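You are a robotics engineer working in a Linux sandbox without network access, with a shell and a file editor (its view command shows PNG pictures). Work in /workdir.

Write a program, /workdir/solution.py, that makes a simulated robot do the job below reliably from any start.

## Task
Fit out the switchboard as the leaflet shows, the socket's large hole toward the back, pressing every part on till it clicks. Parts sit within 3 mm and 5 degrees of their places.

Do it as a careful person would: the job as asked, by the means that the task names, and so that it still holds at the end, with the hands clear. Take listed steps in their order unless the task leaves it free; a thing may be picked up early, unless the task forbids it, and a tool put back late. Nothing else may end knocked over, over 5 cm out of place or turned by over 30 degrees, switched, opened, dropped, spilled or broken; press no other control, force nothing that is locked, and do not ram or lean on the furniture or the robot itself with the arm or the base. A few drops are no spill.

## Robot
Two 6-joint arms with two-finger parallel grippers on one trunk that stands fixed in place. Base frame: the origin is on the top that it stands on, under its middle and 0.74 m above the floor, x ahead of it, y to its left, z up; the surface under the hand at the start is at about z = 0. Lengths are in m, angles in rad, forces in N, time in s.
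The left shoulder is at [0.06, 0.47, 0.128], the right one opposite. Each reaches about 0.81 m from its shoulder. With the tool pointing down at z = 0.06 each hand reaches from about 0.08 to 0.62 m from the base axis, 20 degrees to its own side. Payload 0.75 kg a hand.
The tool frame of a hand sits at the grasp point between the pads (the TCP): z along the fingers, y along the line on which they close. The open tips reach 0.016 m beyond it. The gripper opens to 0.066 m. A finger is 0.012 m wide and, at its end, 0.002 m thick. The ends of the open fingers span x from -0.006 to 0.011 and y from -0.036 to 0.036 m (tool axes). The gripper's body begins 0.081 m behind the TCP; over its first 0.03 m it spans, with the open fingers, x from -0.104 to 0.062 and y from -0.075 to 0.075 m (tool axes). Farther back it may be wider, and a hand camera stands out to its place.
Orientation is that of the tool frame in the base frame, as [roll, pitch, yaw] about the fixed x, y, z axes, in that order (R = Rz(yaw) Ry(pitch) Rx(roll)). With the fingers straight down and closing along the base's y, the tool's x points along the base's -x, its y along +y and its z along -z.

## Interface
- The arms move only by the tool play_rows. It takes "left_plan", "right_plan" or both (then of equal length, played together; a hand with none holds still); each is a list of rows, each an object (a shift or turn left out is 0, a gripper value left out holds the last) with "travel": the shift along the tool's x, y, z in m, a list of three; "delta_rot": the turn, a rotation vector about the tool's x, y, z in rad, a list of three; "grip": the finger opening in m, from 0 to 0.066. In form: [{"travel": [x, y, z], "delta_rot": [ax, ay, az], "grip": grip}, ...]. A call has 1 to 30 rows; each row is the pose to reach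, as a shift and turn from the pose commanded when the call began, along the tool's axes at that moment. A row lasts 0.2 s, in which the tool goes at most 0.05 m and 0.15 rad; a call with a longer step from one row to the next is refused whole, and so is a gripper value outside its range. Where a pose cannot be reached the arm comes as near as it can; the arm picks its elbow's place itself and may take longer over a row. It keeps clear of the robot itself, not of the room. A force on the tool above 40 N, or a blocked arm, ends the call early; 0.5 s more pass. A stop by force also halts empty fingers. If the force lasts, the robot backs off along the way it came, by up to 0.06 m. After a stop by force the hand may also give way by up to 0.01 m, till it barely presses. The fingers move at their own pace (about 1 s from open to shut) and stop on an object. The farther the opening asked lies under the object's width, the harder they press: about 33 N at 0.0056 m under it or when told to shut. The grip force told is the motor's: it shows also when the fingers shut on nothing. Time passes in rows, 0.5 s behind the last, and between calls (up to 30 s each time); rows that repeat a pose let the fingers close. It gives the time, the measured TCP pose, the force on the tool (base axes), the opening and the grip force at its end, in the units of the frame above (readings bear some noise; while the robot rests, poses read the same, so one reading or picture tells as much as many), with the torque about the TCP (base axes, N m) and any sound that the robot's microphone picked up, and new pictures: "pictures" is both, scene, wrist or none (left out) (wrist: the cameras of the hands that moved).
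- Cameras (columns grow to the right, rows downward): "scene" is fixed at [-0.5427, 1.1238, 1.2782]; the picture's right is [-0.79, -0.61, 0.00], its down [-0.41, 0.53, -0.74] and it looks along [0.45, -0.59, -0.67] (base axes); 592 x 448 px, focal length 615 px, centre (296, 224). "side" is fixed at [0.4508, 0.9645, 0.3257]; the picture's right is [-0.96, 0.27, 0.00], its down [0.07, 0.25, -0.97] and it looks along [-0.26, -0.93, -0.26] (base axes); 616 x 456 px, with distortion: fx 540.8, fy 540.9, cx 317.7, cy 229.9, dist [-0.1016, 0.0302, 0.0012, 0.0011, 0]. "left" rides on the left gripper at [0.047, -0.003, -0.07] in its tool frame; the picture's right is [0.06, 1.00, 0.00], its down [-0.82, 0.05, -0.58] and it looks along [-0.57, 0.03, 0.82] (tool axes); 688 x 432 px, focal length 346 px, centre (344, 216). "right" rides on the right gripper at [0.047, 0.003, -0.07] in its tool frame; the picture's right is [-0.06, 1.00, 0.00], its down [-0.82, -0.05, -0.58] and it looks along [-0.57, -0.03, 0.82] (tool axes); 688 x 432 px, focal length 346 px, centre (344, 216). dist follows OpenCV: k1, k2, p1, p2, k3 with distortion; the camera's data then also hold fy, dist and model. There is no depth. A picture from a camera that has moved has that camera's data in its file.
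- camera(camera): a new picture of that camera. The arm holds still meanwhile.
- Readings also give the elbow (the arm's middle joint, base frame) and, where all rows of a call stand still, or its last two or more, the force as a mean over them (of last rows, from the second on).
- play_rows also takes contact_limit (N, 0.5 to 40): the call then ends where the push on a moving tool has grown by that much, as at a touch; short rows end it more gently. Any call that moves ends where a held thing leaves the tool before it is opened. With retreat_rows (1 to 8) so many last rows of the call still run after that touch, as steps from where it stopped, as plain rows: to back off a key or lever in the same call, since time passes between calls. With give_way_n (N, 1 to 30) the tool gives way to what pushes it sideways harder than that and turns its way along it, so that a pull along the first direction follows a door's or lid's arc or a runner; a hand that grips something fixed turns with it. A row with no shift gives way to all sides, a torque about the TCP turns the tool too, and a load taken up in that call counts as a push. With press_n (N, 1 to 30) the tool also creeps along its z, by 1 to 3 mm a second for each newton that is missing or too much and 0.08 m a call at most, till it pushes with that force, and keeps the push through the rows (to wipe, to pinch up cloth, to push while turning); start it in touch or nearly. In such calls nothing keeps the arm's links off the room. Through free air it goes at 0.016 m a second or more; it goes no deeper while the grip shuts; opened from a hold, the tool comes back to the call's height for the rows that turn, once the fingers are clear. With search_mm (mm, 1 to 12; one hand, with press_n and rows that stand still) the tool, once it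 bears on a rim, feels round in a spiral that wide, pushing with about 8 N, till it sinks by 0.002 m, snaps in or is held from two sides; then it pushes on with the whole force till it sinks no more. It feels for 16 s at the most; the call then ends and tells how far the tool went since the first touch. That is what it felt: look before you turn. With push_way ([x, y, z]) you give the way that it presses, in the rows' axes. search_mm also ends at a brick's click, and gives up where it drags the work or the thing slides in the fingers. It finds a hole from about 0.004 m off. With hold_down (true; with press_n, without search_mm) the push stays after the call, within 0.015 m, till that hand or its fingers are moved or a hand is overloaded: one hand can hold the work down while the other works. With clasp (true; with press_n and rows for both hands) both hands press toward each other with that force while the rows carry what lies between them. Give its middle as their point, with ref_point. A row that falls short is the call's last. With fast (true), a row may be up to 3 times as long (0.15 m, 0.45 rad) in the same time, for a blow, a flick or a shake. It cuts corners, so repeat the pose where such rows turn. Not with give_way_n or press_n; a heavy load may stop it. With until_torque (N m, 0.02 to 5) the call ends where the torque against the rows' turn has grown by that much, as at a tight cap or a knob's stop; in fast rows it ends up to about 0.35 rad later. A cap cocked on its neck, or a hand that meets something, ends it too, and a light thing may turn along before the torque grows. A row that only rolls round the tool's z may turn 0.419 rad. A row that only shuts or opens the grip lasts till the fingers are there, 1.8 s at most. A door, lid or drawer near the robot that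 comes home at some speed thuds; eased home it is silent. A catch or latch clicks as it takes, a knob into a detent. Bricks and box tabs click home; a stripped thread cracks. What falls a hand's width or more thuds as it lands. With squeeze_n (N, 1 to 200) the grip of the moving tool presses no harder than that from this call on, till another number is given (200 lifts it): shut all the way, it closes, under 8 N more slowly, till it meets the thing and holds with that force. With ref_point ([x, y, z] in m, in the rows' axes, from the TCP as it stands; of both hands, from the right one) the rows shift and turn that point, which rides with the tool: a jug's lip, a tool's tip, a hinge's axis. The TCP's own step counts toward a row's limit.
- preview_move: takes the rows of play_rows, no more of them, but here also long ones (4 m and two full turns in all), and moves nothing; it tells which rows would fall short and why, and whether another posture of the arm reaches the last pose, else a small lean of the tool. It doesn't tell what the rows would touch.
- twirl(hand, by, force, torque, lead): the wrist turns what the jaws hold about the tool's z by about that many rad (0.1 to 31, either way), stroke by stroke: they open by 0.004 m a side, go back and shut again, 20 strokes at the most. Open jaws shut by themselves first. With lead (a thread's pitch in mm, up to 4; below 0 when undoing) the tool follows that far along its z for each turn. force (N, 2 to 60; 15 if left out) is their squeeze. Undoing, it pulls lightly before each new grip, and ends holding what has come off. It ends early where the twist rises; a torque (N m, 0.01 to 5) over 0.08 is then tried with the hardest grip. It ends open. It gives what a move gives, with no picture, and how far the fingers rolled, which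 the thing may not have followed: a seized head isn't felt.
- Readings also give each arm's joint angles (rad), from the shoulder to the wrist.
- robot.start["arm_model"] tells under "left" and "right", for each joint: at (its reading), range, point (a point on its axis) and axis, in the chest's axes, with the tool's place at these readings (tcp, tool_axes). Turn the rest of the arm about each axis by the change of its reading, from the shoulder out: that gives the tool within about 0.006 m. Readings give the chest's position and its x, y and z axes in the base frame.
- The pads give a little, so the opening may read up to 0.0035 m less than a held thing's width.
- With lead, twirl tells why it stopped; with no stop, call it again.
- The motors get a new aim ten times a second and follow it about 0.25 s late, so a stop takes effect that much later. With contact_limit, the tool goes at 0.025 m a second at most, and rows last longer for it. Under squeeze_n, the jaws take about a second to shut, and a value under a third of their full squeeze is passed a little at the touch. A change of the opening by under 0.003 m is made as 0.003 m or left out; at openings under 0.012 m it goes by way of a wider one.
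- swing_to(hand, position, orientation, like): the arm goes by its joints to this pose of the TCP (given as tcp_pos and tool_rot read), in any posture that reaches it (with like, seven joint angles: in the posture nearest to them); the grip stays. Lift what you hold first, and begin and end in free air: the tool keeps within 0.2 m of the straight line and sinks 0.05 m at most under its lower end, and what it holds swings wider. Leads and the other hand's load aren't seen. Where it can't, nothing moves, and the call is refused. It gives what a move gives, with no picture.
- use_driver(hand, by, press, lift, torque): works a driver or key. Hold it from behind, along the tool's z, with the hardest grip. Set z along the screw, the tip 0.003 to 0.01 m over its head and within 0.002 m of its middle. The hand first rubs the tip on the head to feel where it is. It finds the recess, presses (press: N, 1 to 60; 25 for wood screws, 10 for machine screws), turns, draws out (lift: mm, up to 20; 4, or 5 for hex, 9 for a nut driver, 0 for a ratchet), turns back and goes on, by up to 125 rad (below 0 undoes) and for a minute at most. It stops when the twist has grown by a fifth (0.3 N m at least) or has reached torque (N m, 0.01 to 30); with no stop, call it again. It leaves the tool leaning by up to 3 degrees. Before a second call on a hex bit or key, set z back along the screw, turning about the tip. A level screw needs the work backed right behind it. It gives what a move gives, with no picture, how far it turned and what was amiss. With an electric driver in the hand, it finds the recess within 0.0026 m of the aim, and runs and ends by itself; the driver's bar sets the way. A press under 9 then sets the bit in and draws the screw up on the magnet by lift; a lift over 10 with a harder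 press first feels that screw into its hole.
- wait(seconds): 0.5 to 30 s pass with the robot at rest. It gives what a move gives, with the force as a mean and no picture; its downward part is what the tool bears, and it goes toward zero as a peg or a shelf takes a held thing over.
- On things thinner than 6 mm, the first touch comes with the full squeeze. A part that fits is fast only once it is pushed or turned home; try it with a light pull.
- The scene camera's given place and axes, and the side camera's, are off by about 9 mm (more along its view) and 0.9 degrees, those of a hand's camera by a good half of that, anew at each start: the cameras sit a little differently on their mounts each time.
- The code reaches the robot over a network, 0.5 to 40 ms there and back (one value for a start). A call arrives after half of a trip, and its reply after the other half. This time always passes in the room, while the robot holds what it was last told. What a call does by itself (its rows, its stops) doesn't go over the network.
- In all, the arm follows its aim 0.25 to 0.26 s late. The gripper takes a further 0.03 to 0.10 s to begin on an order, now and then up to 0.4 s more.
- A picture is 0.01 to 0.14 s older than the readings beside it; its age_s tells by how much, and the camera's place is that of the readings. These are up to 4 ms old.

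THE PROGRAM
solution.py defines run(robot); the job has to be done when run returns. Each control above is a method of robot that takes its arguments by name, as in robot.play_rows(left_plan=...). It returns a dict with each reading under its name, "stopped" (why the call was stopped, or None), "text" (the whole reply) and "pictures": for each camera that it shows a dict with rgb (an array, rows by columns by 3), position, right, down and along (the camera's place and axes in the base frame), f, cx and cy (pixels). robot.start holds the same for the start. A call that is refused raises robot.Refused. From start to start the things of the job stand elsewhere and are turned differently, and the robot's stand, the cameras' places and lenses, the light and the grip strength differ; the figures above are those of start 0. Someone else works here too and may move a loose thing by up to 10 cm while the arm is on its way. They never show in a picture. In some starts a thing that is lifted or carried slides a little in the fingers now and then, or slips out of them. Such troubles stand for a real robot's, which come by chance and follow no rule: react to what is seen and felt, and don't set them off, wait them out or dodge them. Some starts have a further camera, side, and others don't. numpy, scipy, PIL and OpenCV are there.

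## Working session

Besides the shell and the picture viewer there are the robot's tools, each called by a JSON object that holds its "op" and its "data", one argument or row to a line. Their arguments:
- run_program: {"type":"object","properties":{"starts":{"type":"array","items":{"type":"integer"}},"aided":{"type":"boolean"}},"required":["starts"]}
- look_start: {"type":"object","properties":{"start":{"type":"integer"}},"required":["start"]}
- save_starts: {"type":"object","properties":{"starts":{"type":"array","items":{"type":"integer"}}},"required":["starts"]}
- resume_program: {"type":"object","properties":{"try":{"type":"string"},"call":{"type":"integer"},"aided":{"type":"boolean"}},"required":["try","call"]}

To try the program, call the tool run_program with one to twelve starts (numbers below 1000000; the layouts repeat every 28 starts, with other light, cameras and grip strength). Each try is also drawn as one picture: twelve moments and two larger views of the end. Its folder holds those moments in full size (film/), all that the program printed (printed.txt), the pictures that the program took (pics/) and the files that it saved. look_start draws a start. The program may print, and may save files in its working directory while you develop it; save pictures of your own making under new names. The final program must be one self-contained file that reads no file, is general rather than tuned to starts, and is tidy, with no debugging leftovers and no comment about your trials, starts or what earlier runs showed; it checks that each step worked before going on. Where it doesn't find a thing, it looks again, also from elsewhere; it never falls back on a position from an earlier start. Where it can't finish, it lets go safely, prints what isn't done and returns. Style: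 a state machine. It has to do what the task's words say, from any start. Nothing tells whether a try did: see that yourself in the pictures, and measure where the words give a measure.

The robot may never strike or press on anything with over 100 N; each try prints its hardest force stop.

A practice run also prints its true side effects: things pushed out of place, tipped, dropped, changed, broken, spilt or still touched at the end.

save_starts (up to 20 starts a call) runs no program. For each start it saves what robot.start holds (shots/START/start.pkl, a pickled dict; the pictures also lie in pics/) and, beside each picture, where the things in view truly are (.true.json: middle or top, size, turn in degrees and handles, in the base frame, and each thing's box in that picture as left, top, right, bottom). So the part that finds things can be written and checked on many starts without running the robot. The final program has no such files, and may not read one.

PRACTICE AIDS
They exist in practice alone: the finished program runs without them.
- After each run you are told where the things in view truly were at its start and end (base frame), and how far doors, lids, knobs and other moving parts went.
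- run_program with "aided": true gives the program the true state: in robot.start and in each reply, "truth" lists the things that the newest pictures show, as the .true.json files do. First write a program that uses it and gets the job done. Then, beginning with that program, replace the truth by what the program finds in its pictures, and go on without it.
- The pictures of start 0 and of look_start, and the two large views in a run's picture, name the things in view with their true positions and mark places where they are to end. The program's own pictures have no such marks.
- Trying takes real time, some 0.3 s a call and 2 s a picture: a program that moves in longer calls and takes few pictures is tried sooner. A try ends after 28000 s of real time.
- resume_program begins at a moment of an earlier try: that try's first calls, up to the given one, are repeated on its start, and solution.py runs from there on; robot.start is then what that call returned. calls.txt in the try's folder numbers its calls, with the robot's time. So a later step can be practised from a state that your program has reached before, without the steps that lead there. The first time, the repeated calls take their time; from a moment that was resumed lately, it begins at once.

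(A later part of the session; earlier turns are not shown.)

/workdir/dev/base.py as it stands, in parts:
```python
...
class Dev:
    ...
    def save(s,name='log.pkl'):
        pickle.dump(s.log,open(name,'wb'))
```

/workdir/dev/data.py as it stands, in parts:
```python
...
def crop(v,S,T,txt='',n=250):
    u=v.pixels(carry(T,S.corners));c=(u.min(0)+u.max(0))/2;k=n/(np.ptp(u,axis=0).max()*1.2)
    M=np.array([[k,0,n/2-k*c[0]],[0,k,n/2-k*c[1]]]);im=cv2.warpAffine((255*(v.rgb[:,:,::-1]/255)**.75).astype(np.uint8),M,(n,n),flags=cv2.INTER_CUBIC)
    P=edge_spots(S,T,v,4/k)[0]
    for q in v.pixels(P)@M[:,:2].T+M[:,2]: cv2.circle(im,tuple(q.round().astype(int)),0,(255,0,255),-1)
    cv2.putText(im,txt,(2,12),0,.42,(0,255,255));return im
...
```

{"op": "run_program", "data": {
  "starts": [2055,2056,2057,2058,2059,2060,2061,2062,2063,2064],
  "aided": false
}}

```text
start 2055: the program ran to its end; ended at 1129 s after 718 calls; force stops 0; side effects: none; picture: runs/050_start2055/film.png
truly, at the start (base frame, m): switchboard box middle [0.293, 0.007, 0.019], turned -90.0 degrees; red main switch middle [0.28, 0.371, 0.017], turned -15.0 degrees; black fuse base middle [0.387, -0.205, 0.019], turned -3.0 degrees; orange neon indicator middle [0.253, 0.203, 0.02], turned -90.0 degrees; white switch module middle [0.253, -0.137, 0.02], turned -90.0 degrees; grey fan regulator middle [0.134, -0.347, 0.018], turned 29.0 degrees; three pin socket module middle [0.253, 0.267, 0.019], turned -90.0 degrees; white switch module middle [0.214, 0.378, 0.016], turned -154.0 degrees; white switch module middle [0.348, 0.155, 0.02], turned -90.0 degrees; white switch module middle [0.348, -0.141, 0.02], turned -90.0 degrees; green bell push middle [0.253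, -0.188, 0.021], turned -90.0 degrees; china fuse carrier middle [0.253, 0.153, 0.017], turned -90.0 degrees; black regulator knob middle [0.111, -0.283, 0.008], turned 180.0 degrees; gold cover frame middle [0.39, 0.388, 0.008], turned 98.0 degrees; gold cover frame middle [0.376, -0.346, 0.009], turned 88.0 degrees; right module board middle [0.303, -0.253, 0.003], turned -90.0 degrees
truly, at the end (base frame, m): switchboard box middle [0.293, 0.007, 0.019], turned -90.0 degrees; red main switch middle [0.331, 0.063, 0.037], turned -90.0 degrees; black fuse base middle [0.331, 0.041, 0.036], turned 90.0 degrees; orange neon indicator middle [0.331, 0.018, 0.037], turned 90.0 degrees; white switch module middle [0.255, -0.027, 0.037], turned -90.0 degrees; grey fan regulator middle [0.331, -0.038, 0.041], turned -90.0 degrees; three pin socket module middle [0.255, 0.052, 0.036], turned -90.0 degrees; white switch module middle [0.255, 0.018, 0.037], turned -90.0 degrees; white switch module middle [0.255, -0.004, 0.037], turned -90.0 degrees; white switch module middle [0.331, -0.004, 0.037], turned -90.0 degrees; green bell push middle [0.255, -0.049, 0.038], turned -90.0 degrees; china fuse carrier middle [0.332, 0.041, 0.051], turned 90.0 degrees; black regulator knob middle [0.331, -0.038, 0.056], turned 27.0 degrees; gold cover frame middle [0.255, 0.007, 0.043], turned -90.0 degrees; gold cover frame middle [0.331, 0.007, 0.043], turned -90.0 degrees; left module board middle [0.303, 0.267, 0.003], turned -90.0 degrees
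the switchboard is fitted out

start 2056: the program ran to its end; ended at 1080 s after 638 calls; force stops 0; side effects: none; picture: runs/050_start2056/film.png
truly, at the start (base frame, m): switchboard box middle [0.293, -0.093, 0.019], turned -90.0 degrees; red main switch middle [0.253, 0.231, 0.02], turned -90.0 degrees; black fuse base middle [0.286, -0.339, 0.019], turned -171.0 degrees; orange neon indicator middle [0.253, 0.103, 0.02], turned -90.0 degrees; white switch module middle [0.208, -0.346, 0.015], turned -148.0 degrees; grey fan regulator middle [0.198, -0.424, 0.021], turned -32.0 degrees; three pin socket module middle [0.253, 0.167, 0.019], turned -90.0 degrees; white switch module middle [0.253, 0.283, 0.02], turned -90.0 degrees; white switch module middle [0.348, 0.055, 0.02], turned -90.0 degrees; white switch module middle [0.348, -0.241, 0.02], turned -90.0 degrees; green bell push middle [0.253, -0.288, 0.021], turned -90.0 degrees; china fuse carrier middle [0.253, 0.053, 0.017], turned -90.0 degrees; black regulator knob middle [0.298, -0.497, 0.011], turned 4.0 degrees; gold cover frame middle [0.35, 0.197, 0.011], turned -90.0 degrees; gold cover frame middle [0.35, -0.383, 0.011], turned -90.0 degrees; left module board middle [0.303, 0.167, 0.003], turned -90.0 degrees
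truly, at the end (base frame, m): switchboard box middle [0.293, -0.093, 0.019], turned -90.0 degrees; red main switch middle [0.331, -0.037, 0.037], turned 90.0 degrees; black fuse base middle [0.331, -0.059, 0.036], turned -90.0 degrees; orange neon indicator middle [0.331, -0.082, 0.038], turned 90.0 degrees; white switch module middle [0.255, -0.127, 0.037], turned -90.0 degrees; grey fan regulator middle [0.331, -0.138, 0.041], turned 90.0 degrees; three pin socket module middle [0.255, -0.048, 0.036], turned -90.0 degrees; white switch module middle [0.255, -0.082, 0.037], turned 90.0 degrees; white switch module middle [0.255, -0.104, 0.038], turned 90.0 degrees; white switch module middle [0.331, -0.104, 0.037], turned -90.0 degrees; green bell push middle [0.255, -0.149, 0.039], turned -90.0 degrees; china fuse carrier middle [0.332, -0.059, 0.051], turned -90.0 degrees; black regulator knob middle [0.331, -0.138, 0.056], turned 110.0 degrees; gold cover frame middle [0.255, -0.093, 0.043], turned 90.0 degrees; gold cover frame middle [0.331, -0.093, 0.043], turned -90.0 degrees; right module board middle [0.303, -0.353, 0.003], turned -90.0 degrees
the switchboard is fitted out

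start 2057: the program ran to its end; ended at 1013 s after 612 calls; force stops 0; side effects: none; picture: runs/050_start2057/film.png
truly, at the start (base frame, m): switchboard box middle [0.292, -0.044, 0.019], turned -90.0 degrees; red main switch middle [0.309, 0.365, 0.015], turned 125.0 degrees; black fuse base middle [0.254, -0.29, 0.019], turned -90.0 degrees; orange neon indicator middle [0.251, 0.152, 0.02], turned -90.0 degrees; white switch module middle [0.254, -0.188, 0.02], turned -90.0 degrees; grey fan regulator middle [0.272, -0.437, 0.024], turned -144.0 degrees; three pin socket module middle [0.251, 0.216, 0.019], turned -90.0 degrees; white switch module middle [0.219, 0.298, 0.017], turned -136.0 degrees; white switch module middle [0.346, 0.104, 0.02], turned -90.0 degrees; white switch module middle [0.349, -0.192, 0.02], turned -90.0 degrees; green bell push middle [0.254, -0.239, 0.021], turned -90.0 degrees; china fuse carrier middle [0.251, 0.102, 0.017], turned -90.0 degrees; black regulator knob middle [0.137, -0.33, 0.008], turned 169.0 degrees; gold cover frame middle [0.347, 0.246, 0.011], turned -90.0 degrees; gold cover frame middle [0.372, -0.398, 0.01], turned 84.0 degrees; left module board middle [0.3, 0.216, 0.003], turned -90.0 degrees
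truly, at the end (base frame, m): switchboard box middle [0.293, -0.044, 0.019], turned -90.0 degrees; red main switch middle [0.33, 0.012, 0.037], turned -90.0 degrees; black fuse base middle [0.33, -0.01, 0.036], turned -90.0 degrees; orange neon indicator middle [0.331, -0.033, 0.037], turned 90.0 degrees; white switch module middle [0.255, -0.078, 0.038], turned -90.0 degrees; grey fan regulator middle [0.331, -0.089, 0.041], turned -90.0 degrees; three pin socket module middle [0.254, 0.001, 0.036], turned -90.0 degrees; white switch module middle [0.255, -0.033, 0.037], turned -89.0 degrees; white switch module middle [0.255, -0.056, 0.037], turned 90.0 degrees; white switch module middle [0.331, -0.055, 0.037], turned 90.0 degrees; green bell push middle [0.255, -0.101, 0.038], turned -90.0 degrees; china fuse carrier middle [0.33, -0.01, 0.051], turned 91.0 degrees; black regulator knob middle [0.331, -0.089, 0.056], turned 37.0 degrees; gold cover frame middle [0.255, -0.044, 0.043], turned -90.0 degrees; gold cover frame middle [0.33, -0.044, 0.043], turned 90.0 degrees; right module board middle [0.303, -0.304, 0.003], turned -90.0 degrees
the switchboard is fitted out

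start 2058: the program ran to its end; ended at 1045 s after 644 calls; force stops 0; side effects: none; picture: runs/050_start2058/film.png
truly, at the start (base frame, m): switchboard box middle [0.293, 0.007, 0.019], turned -90.0 degrees; red main switch middle [0.253, 0.331, 0.02], turned -90.0 degrees; black fuse base middle [0.359, -0.288, 0.019], turned 1.0 degrees; orange neon indicator middle [0.253, 0.203, 0.02], turned -90.0 degrees; white switch module middle [0.253, -0.137, 0.02], turned -90.0 degrees; grey fan regulator middle [0.221, -0.343, 0.024], turned -134.0 degrees; three pin socket module middle [0.253, 0.267, 0.019], turned -90.0 degrees; white switch module middle [0.24, 0.408, 0.016], turned 71.0 degrees; white switch module middle [0.348, 0.155, 0.02], turned -90.0 degrees; white switch module middle [0.397, -0.145, 0.015], turned -22.0 degrees; green bell push middle [0.253, -0.188, 0.021], turned -90.0 degrees; china fuse carrier middle [0.253, 0.153, 0.017], turned -90.0 degrees; gold cover frame middle [0.35, 0.297, 0.011], turned -90.0 degrees; gold cover frame middle [0.357, -0.402, 0.009], turned -28.0 degrees; right module board middle [0.303, -0.253, 0.003], turned -90.0 degrees; switchboard leaflet middle [0.579, 0.027, 0.133], turned -90.0 degrees
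truly, at the end (base frame, m): switchboard box middle [0.293, 0.007, 0.019], turned -90.0 degrees; red main switch middle [0.331, 0.063, 0.037], turned -90.0 degrees; black fuse base middle [0.331, 0.041, 0.036], turned -90.0 degrees; orange neon indicator middle [0.331, 0.018, 0.038], turned 90.0 degrees; white switch module middle [0.331, -0.004, 0.037], turned 90.0 degrees; grey fan regulator middle [0.331, -0.038, 0.041], turned 90.0 degrees; three pin socket module middle [0.255, 0.052, 0.036], turned -90.0 degrees; white switch module middle [0.255, 0.018, 0.038], turned -90.0 degrees; white switch module middle [0.255, -0.004, 0.037], turned -90.0 degrees; white switch module middle [0.255, -0.027, 0.038], turned -90.0 degrees; green bell push middle [0.255, -0.049, 0.038], turned -90.0 degrees; china fuse carrier middle [0.331, 0.041, 0.051], turned 90.0 degrees; black regulator knob middle [0.331, -0.038, 0.056], turned 50.0 degrees; gold cover frame middle [0.255, 0.007, 0.043], turned -90.0 degrees; gold cover frame middle [0.331, 0.007, 0.043], turned 90.0 degrees; left module board middle [0.303, 0.267, 0.003], turned -90.0 degrees
the switchboard is fitted out

start 2059: the program ran to its end; ended at 1140 s after 701 calls; force stops 0; side effects: none; picture: runs/050_start2059/film.png
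truly, at the start (base frame, m): switchboard box middle [0.243, 0.007, 0.019], turned -90.0 degrees; red main switch middle [0.175, 0.334, 0.017], turned 19.0 degrees; black fuse base middle [0.203, -0.239, 0.019], turned -90.0 degrees; orange neon indicator middle [0.203, 0.203, 0.02], turned -90.0 degrees; white switch module middle [0.203, -0.137, 0.02], turned -90.0 degrees; grey fan regulator middle [0.174, -0.384, 0.024], turned 73.0 degrees; three pin socket module middle [0.203, 0.267, 0.019], turned -90.0 degrees; white switch module middle [0.222, 0.417, 0.013], turned 71.0 degrees; white switch module middle [0.298, 0.155, 0.02], turned -90.0 degrees; white switch module middle [0.298, -0.141, 0.02], turned -90.0 degrees; green bell push middle [0.279, -0.307, 0.017], turned -24.0 degrees; china fuse carrier middle [0.203, 0.153, 0.017], turned -90.0 degrees; black regulator knob middle [0.113, -0.271, 0.008], turned 157.0 degrees; gold cover frame middle [0.314, 0.414, 0.009], turned 98.0 degrees; gold cover frame middle [0.309, -0.402, 0.008], turned 7.0 degrees; switchboard leaflet middle [0.492, 0.073, 0.133], turned -92.0 degrees
truly, at the end (base frame, m): switchboard box middle [0.243, 0.007, 0.019], turned -90.0 degrees; red main switch middle [0.281, 0.063, 0.038], turned 90.0 degrees; black fuse base middle [0.281, 0.041, 0.036], turned 90.0 degrees; orange neon indicator middle [0.281, 0.018, 0.037], turned -90.0 degrees; white switch module middle [0.281, -0.004, 0.037], turned -90.0 degrees; grey fan regulator middle [0.281, -0.038, 0.041], turned 90.0 degrees; three pin socket module middle [0.205, 0.052, 0.036], turned -90.0 degrees; white switch module middle [0.205, 0.018, 0.037], turned 90.0 degrees; white switch module middle [0.205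, -0.004, 0.037], turned -90.0 degrees; white switch module middle [0.205, -0.027, 0.038], turned -90.0 degrees; green bell push middle [0.205, -0.049, 0.038], turned -90.0 degrees; china fuse carrier middle [0.281, 0.041, 0.051], turned -90.0 degrees; black regulator knob middle [0.281, -0.038, 0.056], turned 5.0 degrees; gold cover frame middle [0.205, 0.007, 0.043], turned 90.0 degrees; gold cover frame middle [0.281, 0.007, 0.043], turned 90.0 degrees; left module board middle [0.252, 0.267, 0.003], turned -90.0 degrees
the switchboard is fitted out

start 2060: the program ran to its end; ended at 1219 s after 718 calls; force stops 0; side effects: none; picture: runs/050_start2060/film.png
truly, at the start (base frame, m): switchboard box middle [0.293, 0.007, 0.019], turned -90.0 degrees; red main switch middle [0.273, 0.327, 0.017], turned 101.0 degrees; black fuse base middle [0.253, -0.239, 0.019], turned -90.0 degrees; orange neon indicator middle [0.253, 0.203, 0.02], turned -90.0 degrees; white switch module middle [0.253, -0.137, 0.02], turned -90.0 degrees; grey fan regulator middle [0.25, -0.416, 0.018], turned -15.0 degrees; three pin socket module middle [0.253, 0.267, 0.019], turned -90.0 degrees; white switch module middle [0.233, 0.391, 0.017], turned -100.0 degrees; white switch module middle [0.348, 0.155, 0.02], turned -90.0 degrees; white switch module middle [0.4, -0.173, 0.015], turned -29.0 degrees; green bell push middle [0.402, -0.232, 0.015], turned -26.0 degrees; china fuse carrier middle [0.253, 0.153, 0.017], turned -90.0 degrees; black regulator knob middle [0.171, -0.403, 0.008], turned -81.0 degrees; gold cover frame middle [0.35, 0.297, 0.011], turned -90.0 degrees; gold cover frame middle [0.399, -0.34, 0.01], turned 0.0 degrees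; right module board middle [0.303, -0.253, 0.003], turned -90.0 degrees
truly, at the end (base frame, m): switchboard box middle [0.293, 0.007, 0.019], turned -90.0 degrees; red main switch middle [0.331, 0.063, 0.037], turned -90.0 degrees; black fuse base middle [0.331, 0.041, 0.036], turned 90.0 degrees; orange neon indicator middle [0.331, 0.018, 0.038], turned 90.0 degrees; white switch module middle [0.331, -0.004, 0.037], turned 90.0 degrees; grey fan regulator middle [0.331, -0.038, 0.041], turned -90.0 degrees; three pin socket module middle [0.255, 0.052, 0.036], turned -90.0 degrees; white switch module middle [0.255, 0.018, 0.037], turned 90.0 degrees; white switch module middle [0.255, -0.004, 0.037], turned -90.0 degrees; white switch module middle [0.255, -0.027, 0.037], turned 90.0 degrees; green bell push middle [0.255, -0.049, 0.038], turned 90.0 degrees; china fuse carrier middle [0.332, 0.041, 0.052], turned 90.0 degrees; black regulator knob middle [0.331, -0.038, 0.056], turned 95.0 degrees; gold cover frame middle [0.255, 0.007, 0.043], turned 90.0 degrees; gold cover frame middle [0.331, 0.007, 0.043], turned 90.0 degrees; left module board middle [0.303, 0.267, 0.003], turned -90.0 degrees
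the switchboard is fitted out

start 2061: the program ran to its end; ended at 1190 s after 703 calls; force stops 0; side effects: none; picture: runs/050_start2061/film.png
truly, at the start (base frame, m): switchboard box middle [0.297, 0.016, 0.019], turned -90.0 degrees; red main switch middle [0.231, 0.346, 0.017], turned -39.0 degrees; black fuse base middle [0.256, -0.23, 0.019], turned -90.0 degrees; orange neon indicator middle [0.258, 0.212, 0.02], turned -90.0 degrees; white switch module middle [0.257, -0.128, 0.02], turned -90.0 degrees; grey fan regulator middle [0.106, -0.266, 0.018], turned 91.0 degrees; three pin socket module middle [0.289, 0.352, 0.019], turned -96.0 degrees; white switch module middle [0.284, 0.409, 0.017], turned -93.0 degrees; white switch module middle [0.353, 0.164, 0.02], turned -90.0 degrees; white switch module middle [0.352, -0.132, 0.02], turned -90.0 degrees; green bell push middle [0.257, -0.179, 0.021], turned -90.0 degrees; china fuse carrier middle [0.258, 0.162, 0.017], turned -90.0 degrees; black regulator knob middle [0.126, -0.352, 0.008], turned -162.0 degrees; gold cover frame middle [0.355, 0.306, 0.011], turned -90.0 degrees; gold cover frame middle [0.353, -0.274, 0.011], turned -90.0 degrees; left module board middle [0.308, 0.276, 0.003], turned -90.0 degrees
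truly, at the end (base frame, m): switchboard box middle [0.297, 0.016, 0.019], turned -90.0 degrees; red main switch middle [0.336, 0.072, 0.038], turned -90.0 degrees; black fuse base middle [0.335, 0.05, 0.036], turned 90.0 degrees; orange neon indicator middle [0.335, 0.027, 0.038], turned -90.0 degrees; white switch module middle [0.259, -0.017, 0.038], turned -90.0 degrees; grey fan regulator middle [0.335, -0.029, 0.041], turned -90.0 degrees; three pin socket module middle [0.259, 0.061, 0.036], turned -91.0 degrees; white switch module middle [0.26, 0.028, 0.037], turned 90.0 degrees; white switch module middle [0.259, 0.005, 0.037], turned -90.0 degrees; white switch module middle [0.335, 0.005, 0.037], turned -90.0 degrees; green bell push middle [0.259, -0.04, 0.038], turned -90.0 degrees; china fuse carrier middle [0.336, 0.05, 0.051], turned -90.0 degrees; black regulator knob middle [0.335, -0.029, 0.056], turned -21.0 degrees; gold cover frame middle [0.259, 0.016, 0.043], turned -90.0 degrees; gold cover frame middle [0.335, 0.016, 0.043], turned 90.0 degrees; left module board middle [0.308, 0.276, 0.003], turned -90.0 degrees
step 5: the regulator does not lie as it seemed to
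step 5: the regulator is not where it was seen
the switchboard is fitted out

start 2062: the program ran to its end; ended at 1060 s after 648 calls; force stops 0; side effects: none; picture: runs/050_start2062/film.png
truly, at the start (base frame, m): switchboard box middle [0.293, 0.007, 0.019], turned -90.0 degrees; red main switch middle [0.253, 0.331, 0.02], turned -90.0 degrees; black fuse base middle [0.253, -0.239, 0.019], turned -90.0 degrees; orange neon indicator middle [0.253, 0.203, 0.02], turned -90.0 degrees; white switch module middle [0.253, -0.137, 0.02], turned -90.0 degrees; grey fan regulator middle [0.185, -0.374, 0.018], turned 45.0 degrees; three pin socket module middle [0.253, 0.267, 0.019], turned -90.0 degrees; white switch module middle [0.253, 0.383, 0.02], turned -90.0 degrees; white switch module middle [0.348, 0.155, 0.02], turned -90.0 degrees; white switch module middle [0.404, -0.145, 0.014], turned -13.0 degrees; green bell push middle [0.253, -0.188, 0.021], turned -90.0 degrees; china fuse carrier middle [0.203, 0.393, 0.008], turned 177.0 degrees; black regulator knob middle [0.13, -0.268, 0.008], turned 138.0 degrees; gold cover frame middle [0.379, 0.389, 0.01], turned 16.0 degrees; gold cover frame middle [0.35, -0.283, 0.011], turned -90.0 degrees; left module board middle [0.303, 0.267, 0.003], turned -90.0 degrees
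truly, at the end (base frame, m): switchboard box middle [0.293, 0.007, 0.019], turned -90.0 degrees; red main switch middle [0.331, 0.063, 0.037], turned -90.0 degrees; black fuse base middle [0.331, 0.041, 0.036], turned 90.0 degrees; orange neon indicator middle [0.331, 0.018, 0.037], turned -90.0 degrees; white switch module middle [0.255, -0.027, 0.037], turned -90.0 degrees; grey fan regulator middle [0.331, -0.038, 0.041], turned -90.0 degrees; three pin socket module middle [0.255, 0.052, 0.036], turned -90.0 degrees; white switch module middle [0.255, 0.018, 0.037], turned -90.0 degrees; white switch module middle [0.255, -0.004, 0.037], turned -90.0 degrees; white switch module middle [0.331, -0.004, 0.037], turned -90.0 degrees; green bell push middle [0.255, -0.049, 0.038], turned -90.0 degrees; china fuse carrier middle [0.331, 0.041, 0.051], turned -90.0 degrees; black regulator knob middle [0.331, -0.038, 0.056], turned -23.0 degrees; gold cover frame middle [0.255, 0.007, 0.043], turned -90.0 degrees; gold cover frame middle [0.331, 0.007, 0.043], turned 90.0 degrees; left module board middle [0.304, 0.267, 0.003], turned -90.0 degrees
the switchboard is fitted out

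start 2063: the program ran to its end; ended at 1237 s after 736 calls; force stops 0; side effects: none; picture: runs/050_start2063/film.png
truly, at the start (base frame, m): switchboard box middle [0.293, 0.007, 0.019], turned -90.0 degrees; red main switch middle [0.313, 0.417, 0.014], turned 123.0 degrees; black fuse base middle [0.253, -0.239, 0.019], turned -90.0 degrees; orange neon indicator middle [0.253, 0.203, 0.02], turned -90.0 degrees; white switch module middle [0.253, -0.137, 0.02], turned -90.0 degrees; grey fan regulator middle [0.262, -0.346, 0.024], turned 78.0 degrees; three pin socket module middle [0.253, 0.267, 0.019], turned -90.0 degrees; white switch module middle [0.236, 0.393, 0.017], turned 1.0 degrees; white switch module middle [0.348, 0.155, 0.02], turned -90.0 degrees; white switch module middle [0.395, -0.175, 0.014], turned 0.0 degrees; green bell push middle [0.253, -0.188, 0.021], turned -90.0 degrees; china fuse carrier middle [0.253, 0.153, 0.017], turned -90.0 degrees; black regulator knob middle [0.153, -0.312, 0.008], turned -134.0 degrees; gold cover frame middle [0.35, 0.297, 0.011], turned -90.0 degrees; gold cover frame middle [0.39, -0.339, 0.01], turned -80.0 degrees; left module board middle [0.303, 0.267, 0.003], turned -90.0 degrees
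truly, at the end (base frame, m): switchboard box middle [0.293, 0.007, 0.019], turned -90.0 degrees; red main switch middle [0.331, 0.063, 0.038], turned 90.0 degrees; black fuse base middle [0.331, 0.041, 0.036], turned 90.0 degrees; orange neon indicator middle [0.331, 0.018, 0.037], turned 90.0 degrees; white switch module middle [0.331, -0.004, 0.037], turned -90.0 degrees; grey fan regulator middle [0.331, -0.038, 0.041], turned -90.0 degrees; three pin socket module middle [0.255, 0.052, 0.036], turned -90.0 degrees; white switch module middle [0.255, 0.018, 0.037], turned 90.0 degrees; white switch module middle [0.255, -0.004, 0.037], turned -90.0 degrees; white switch module middle [0.255, -0.027, 0.037], turned -90.0 degrees; green bell push middle [0.255, -0.049, 0.038], turned -90.0 degrees; china fuse carrier middle [0.332, 0.041, 0.051], turned -90.0 degrees; black regulator knob middle [0.331, -0.038, 0.056], turned -8.0 degrees; gold cover frame middle [0.255, 0.007, 0.043], turned -90.0 degrees; gold cover frame middle [0.331, 0.007, 0.043], turned -90.0 degrees; left module board middle [0.303, 0.267, 0.003], turned -90.0 degrees
step 6: the socket does not lie as it seemed to
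step 6: the socket is not where it was seen
the switchboard is fitted out

start 2064: the program ran to its end; ended at 2106 s after 1047 calls; force stops 0; side effects: none; picture: runs/050_start2064/film.png
truly, at the start (base frame, m): switchboard box middle [0.293, -0.043, 0.019], turned -90.0 degrees; red main switch middle [0.253, 0.281, 0.02], turned -90.0 degrees; black fuse base middle [0.253, -0.289, 0.019], turned -90.0 degrees; orange neon indicator middle [0.253, 0.153, 0.02], turned -90.0 degrees; white switch module middle [0.253, -0.187, 0.02], turned -90.0 degrees; grey fan regulator middle [0.253, -0.352, 0.024], turned -90.0 degrees; three pin socket module middle [0.253, 0.217, 0.019], turned -90.0 degrees; white switch module middle [0.253, 0.333, 0.02], turned -90.0 degrees; white switch module middle [0.348, 0.105, 0.02], turned -90.0 degrees; white switch module middle [0.348, -0.191, 0.02], turned -90.0 degrees; green bell push middle [0.253, -0.238, 0.021], turned -90.0 degrees; china fuse carrier middle [0.253, 0.103, 0.017], turned -90.0 degrees; black regulator knob middle [0.166, -0.359, 0.008], turned -123.0 degrees; gold cover frame middle [0.372, 0.333, 0.01], turned 62.0 degrees; gold cover frame middle [0.333, -0.421, 0.011], turned 80.0 degrees; left module board middle [0.303, 0.217, 0.003], turned -90.0 degrees
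truly, at the end (base frame, m): switchboard box middle [0.293, -0.043, 0.019], turned -90.0 degrees; red main switch middle [0.331, 0.013, 0.037], turned 90.0 degrees; black fuse base middle [0.331, -0.009, 0.036], turned -90.0 degrees; orange neon indicator middle [0.331, -0.032, 0.038], turned 90.0 degrees; white switch module middle [0.331, -0.054, 0.037], turned 90.0 degrees; grey fan regulator middle [0.331, -0.088, 0.041], turned -90.0 degrees; three pin socket module middle [0.255, 0.002, 0.036], turned -90.0 degrees; white switch module middle [0.255, -0.032, 0.037], turned -90.0 degrees; white switch module middle [0.255, -0.054, 0.038], turned 90.0 degrees; white switch module middle [0.255, -0.077, 0.037], turned -90.0 degrees; green bell push middle [0.255, -0.099, 0.038], turned -90.0 degrees; china fuse carrier middle [0.331, -0.009, 0.051], turned -90.0 degrees; black regulator knob middle [0.331, -0.088, 0.056], turned 114.0 degrees; gold cover frame middle [0.255, -0.043, 0.043], turned -90.0 degrees; gold cover frame middle [0.331, -0.043, 0.043], turned -90.0 degrees; right module board middle [0.301, -0.302, 0.003], turned -91.0 degrees
step 2: the right arm was stopped
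step 2: the base does not lie as it seemed to
step 2: the base is not where it was seen
step 2: no base is in sight
step 2: from near by, that is the carrier
step 2: from near by, that is the switch
step 2: from near by, that is the switch
step 2: from near by, that is the socket
step 2: no base is in sight
step 2: from near by, that is the carrier
step 2: no base is in sight
step 2: the base is not where it was seen
step 2: from near by, that is the carrier
step 2: no base is in sight
step 2: from near by, that is the carrier
step 2: from near by, that is the switch
step 2: no base is in sight
step 2: the fingers did not close on the base as they should
step 2: the fingers did not close on the base as they should
step 7: the switch does not lie as it seemed to
step 7: the switch is not where it was seen
the switchboard is fitted out
```

View /workdir/runs/050_start2064/film.png

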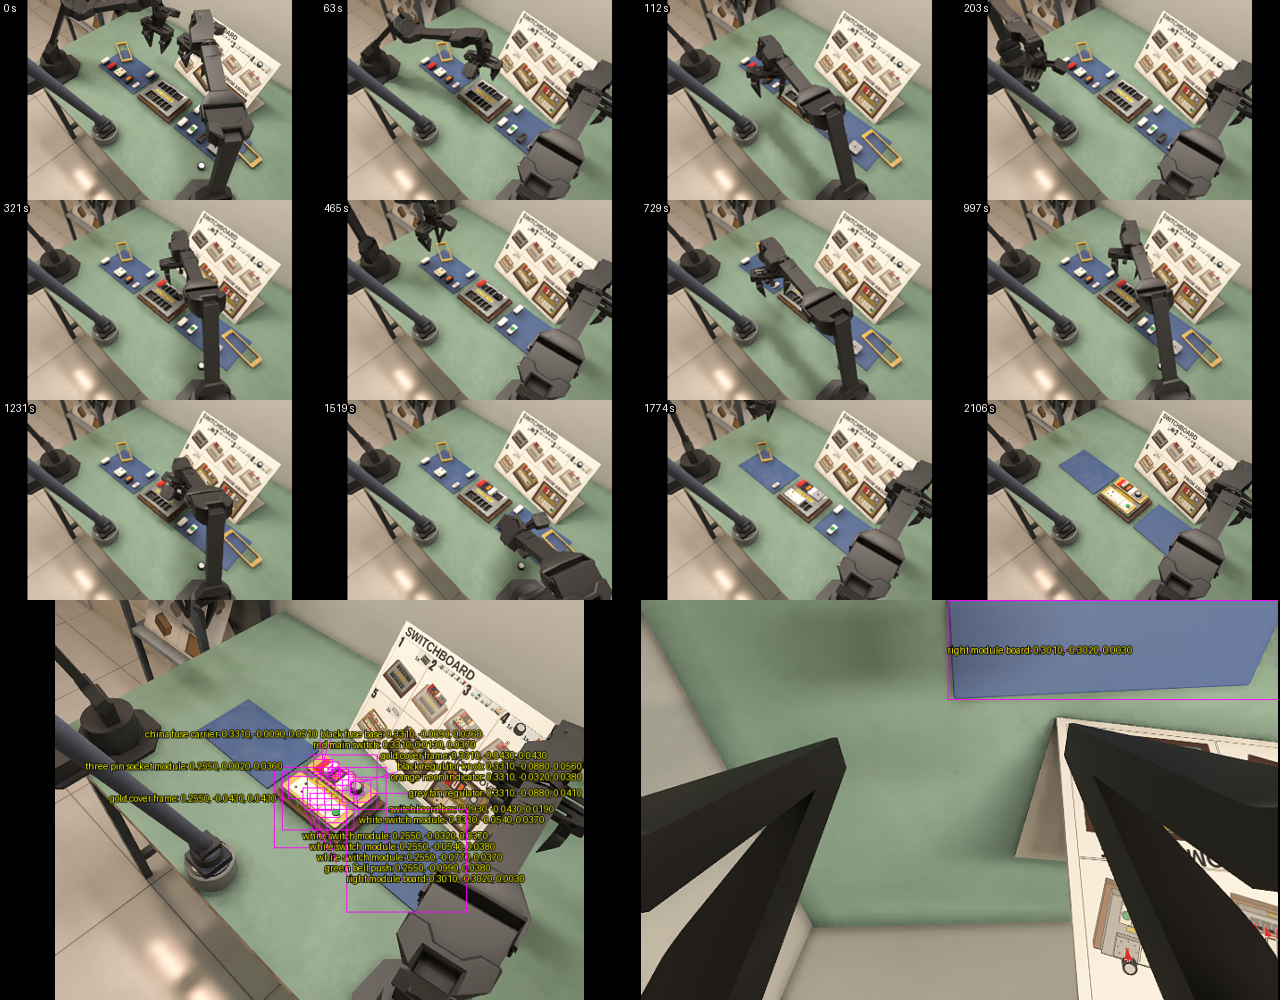

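```bash
cd /workdir; ls runs/050_start2064; ls runs/050_start2064/film; grep -n -i -E "stop|left the|heard|thud" runs/050_start2064/calls.txt | head -20; sed -n 1,12p runs/050_start2064/calls.txt
```

```text
calls.txt
film
film.png
pics
printed.txt
solution.py
00_0s.png
01_63s.png
02_112s.png
03_203s.png
04_321s.png
05_465s.png
06_729s.png
07_997s.png
08_1231s.png
09_1519s.png
10_1774s.png
11_2106s.png
1 0.8 s swing_to
2 7.3 s play_rows
3 8.7 s play_rows
4 8.7 s camera
5 12.2 s play_rows
6 12.2 s camera
7 16.4 s play_rows
8 17.1 s swing_to
9 21.9 s play_rows
10 21.9 s camera
11 25.4 s play_rows
12 25.4 s camera
```

```bash
cd /workdir; cat runs/050_start2064/printed.txt; python3 - <<'E'
from PIL import Image
ims=[Image.open(f'/workdir/runs/050_start2064/film/{n}') for n in ['05_465s.png','06_729s.png','07_997s.png','11_2106s.png']]
print(ims[0].size)
w,h=ims[0].size
out=Image.new('RGB',(1200,900))
for i,im in enumerate(ims):
    c=im.crop((int(w*.33),int(h*.33),int(w*.73),int(h*.73))).resize((600,450),Image.LANCZOS)
    out.paste(c,((i%2)*600,(i//2)*450))
out.save('/tmp/a.png')
E
ls runs/050_start2064/pics | grep -c png; grep -n "def " dev/src/80_job.py
```

```text
step 2: the right arm was stopped
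step 2: the base does not lie as it seemed to
step 2: the base is not where it was seen
step 2: no base is in sight
step 2: from near by, that is the carrier
step 2: from near by, that is the switch
step 2: from near by, that is the switch
step 2: from near by, that is the socket
step 2: no base is in sight
step 2: from near by, that is the carrier
step 2: no base is in sight
step 2: the base is not where it was seen
step 2: from near by, that is the carrier
step 2: no base is in sight
step 2: from near by, that is the carrier
step 2: from near by, that is the switch
step 2: no base is in sight
step 2: the fingers did not close on the base as they should
step 2: the fingers did not close on the base as they should
step 7: the switch does not lie as it seemed to
step 7: the switch is not where it was seen
the switchboard is fitted out
(640, 400)
271
41:    def __init__(self, robot):
61:    def run(self, state=State.CALIBRATE):
79:    def body(self):
88:    def travel(self, goal, grip=None):
108:    def park(self):
112:    def use(self, arm):
118:    def look_at(self, point, distance, yaw, pitch=10 * DEG):
128:    def view(self):
134:    def nearest_arm(self, point):
139:    def calibrate(self):
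175:    def survey(self):
191:    def search(self):
203:    def search_box(self):
219:    def may_be_next(self, part):
223:    def choose(self):
250:    def look_closely(self, seen):
274:    def square_up(self, part):
288:    def inspect(self):
300:    def plan(self):
313:    def shove(self):
330:    def opening_at(self, tool, width):
337:    def pick(self):
376:    def check_grip(self):
380:    def check_hold(self, doubt=1.5):
393:    def carry(self):
408:    def set_down(self):
426:    def let_go(self):
436:    def entry(self):
440:    def seat(self):
446:    def over_seat(self, height, aside=(0, 0), lean=0.0):
453:    def offset(self):
457:    def check_box(self, view):
468:    def refind_box(self):
486:    def sight_seat(self):
493:    def align(self):
502:    def insert(self):
532:    def edge_past(self):
546:    def push_home(self, home):
560:    def press(self):
576:    def tamp(self):
586:    def verify(self):
610:    def recover(self):
625:    def put_back(self):
630:    def finish(self):
640:def run(robot):
```

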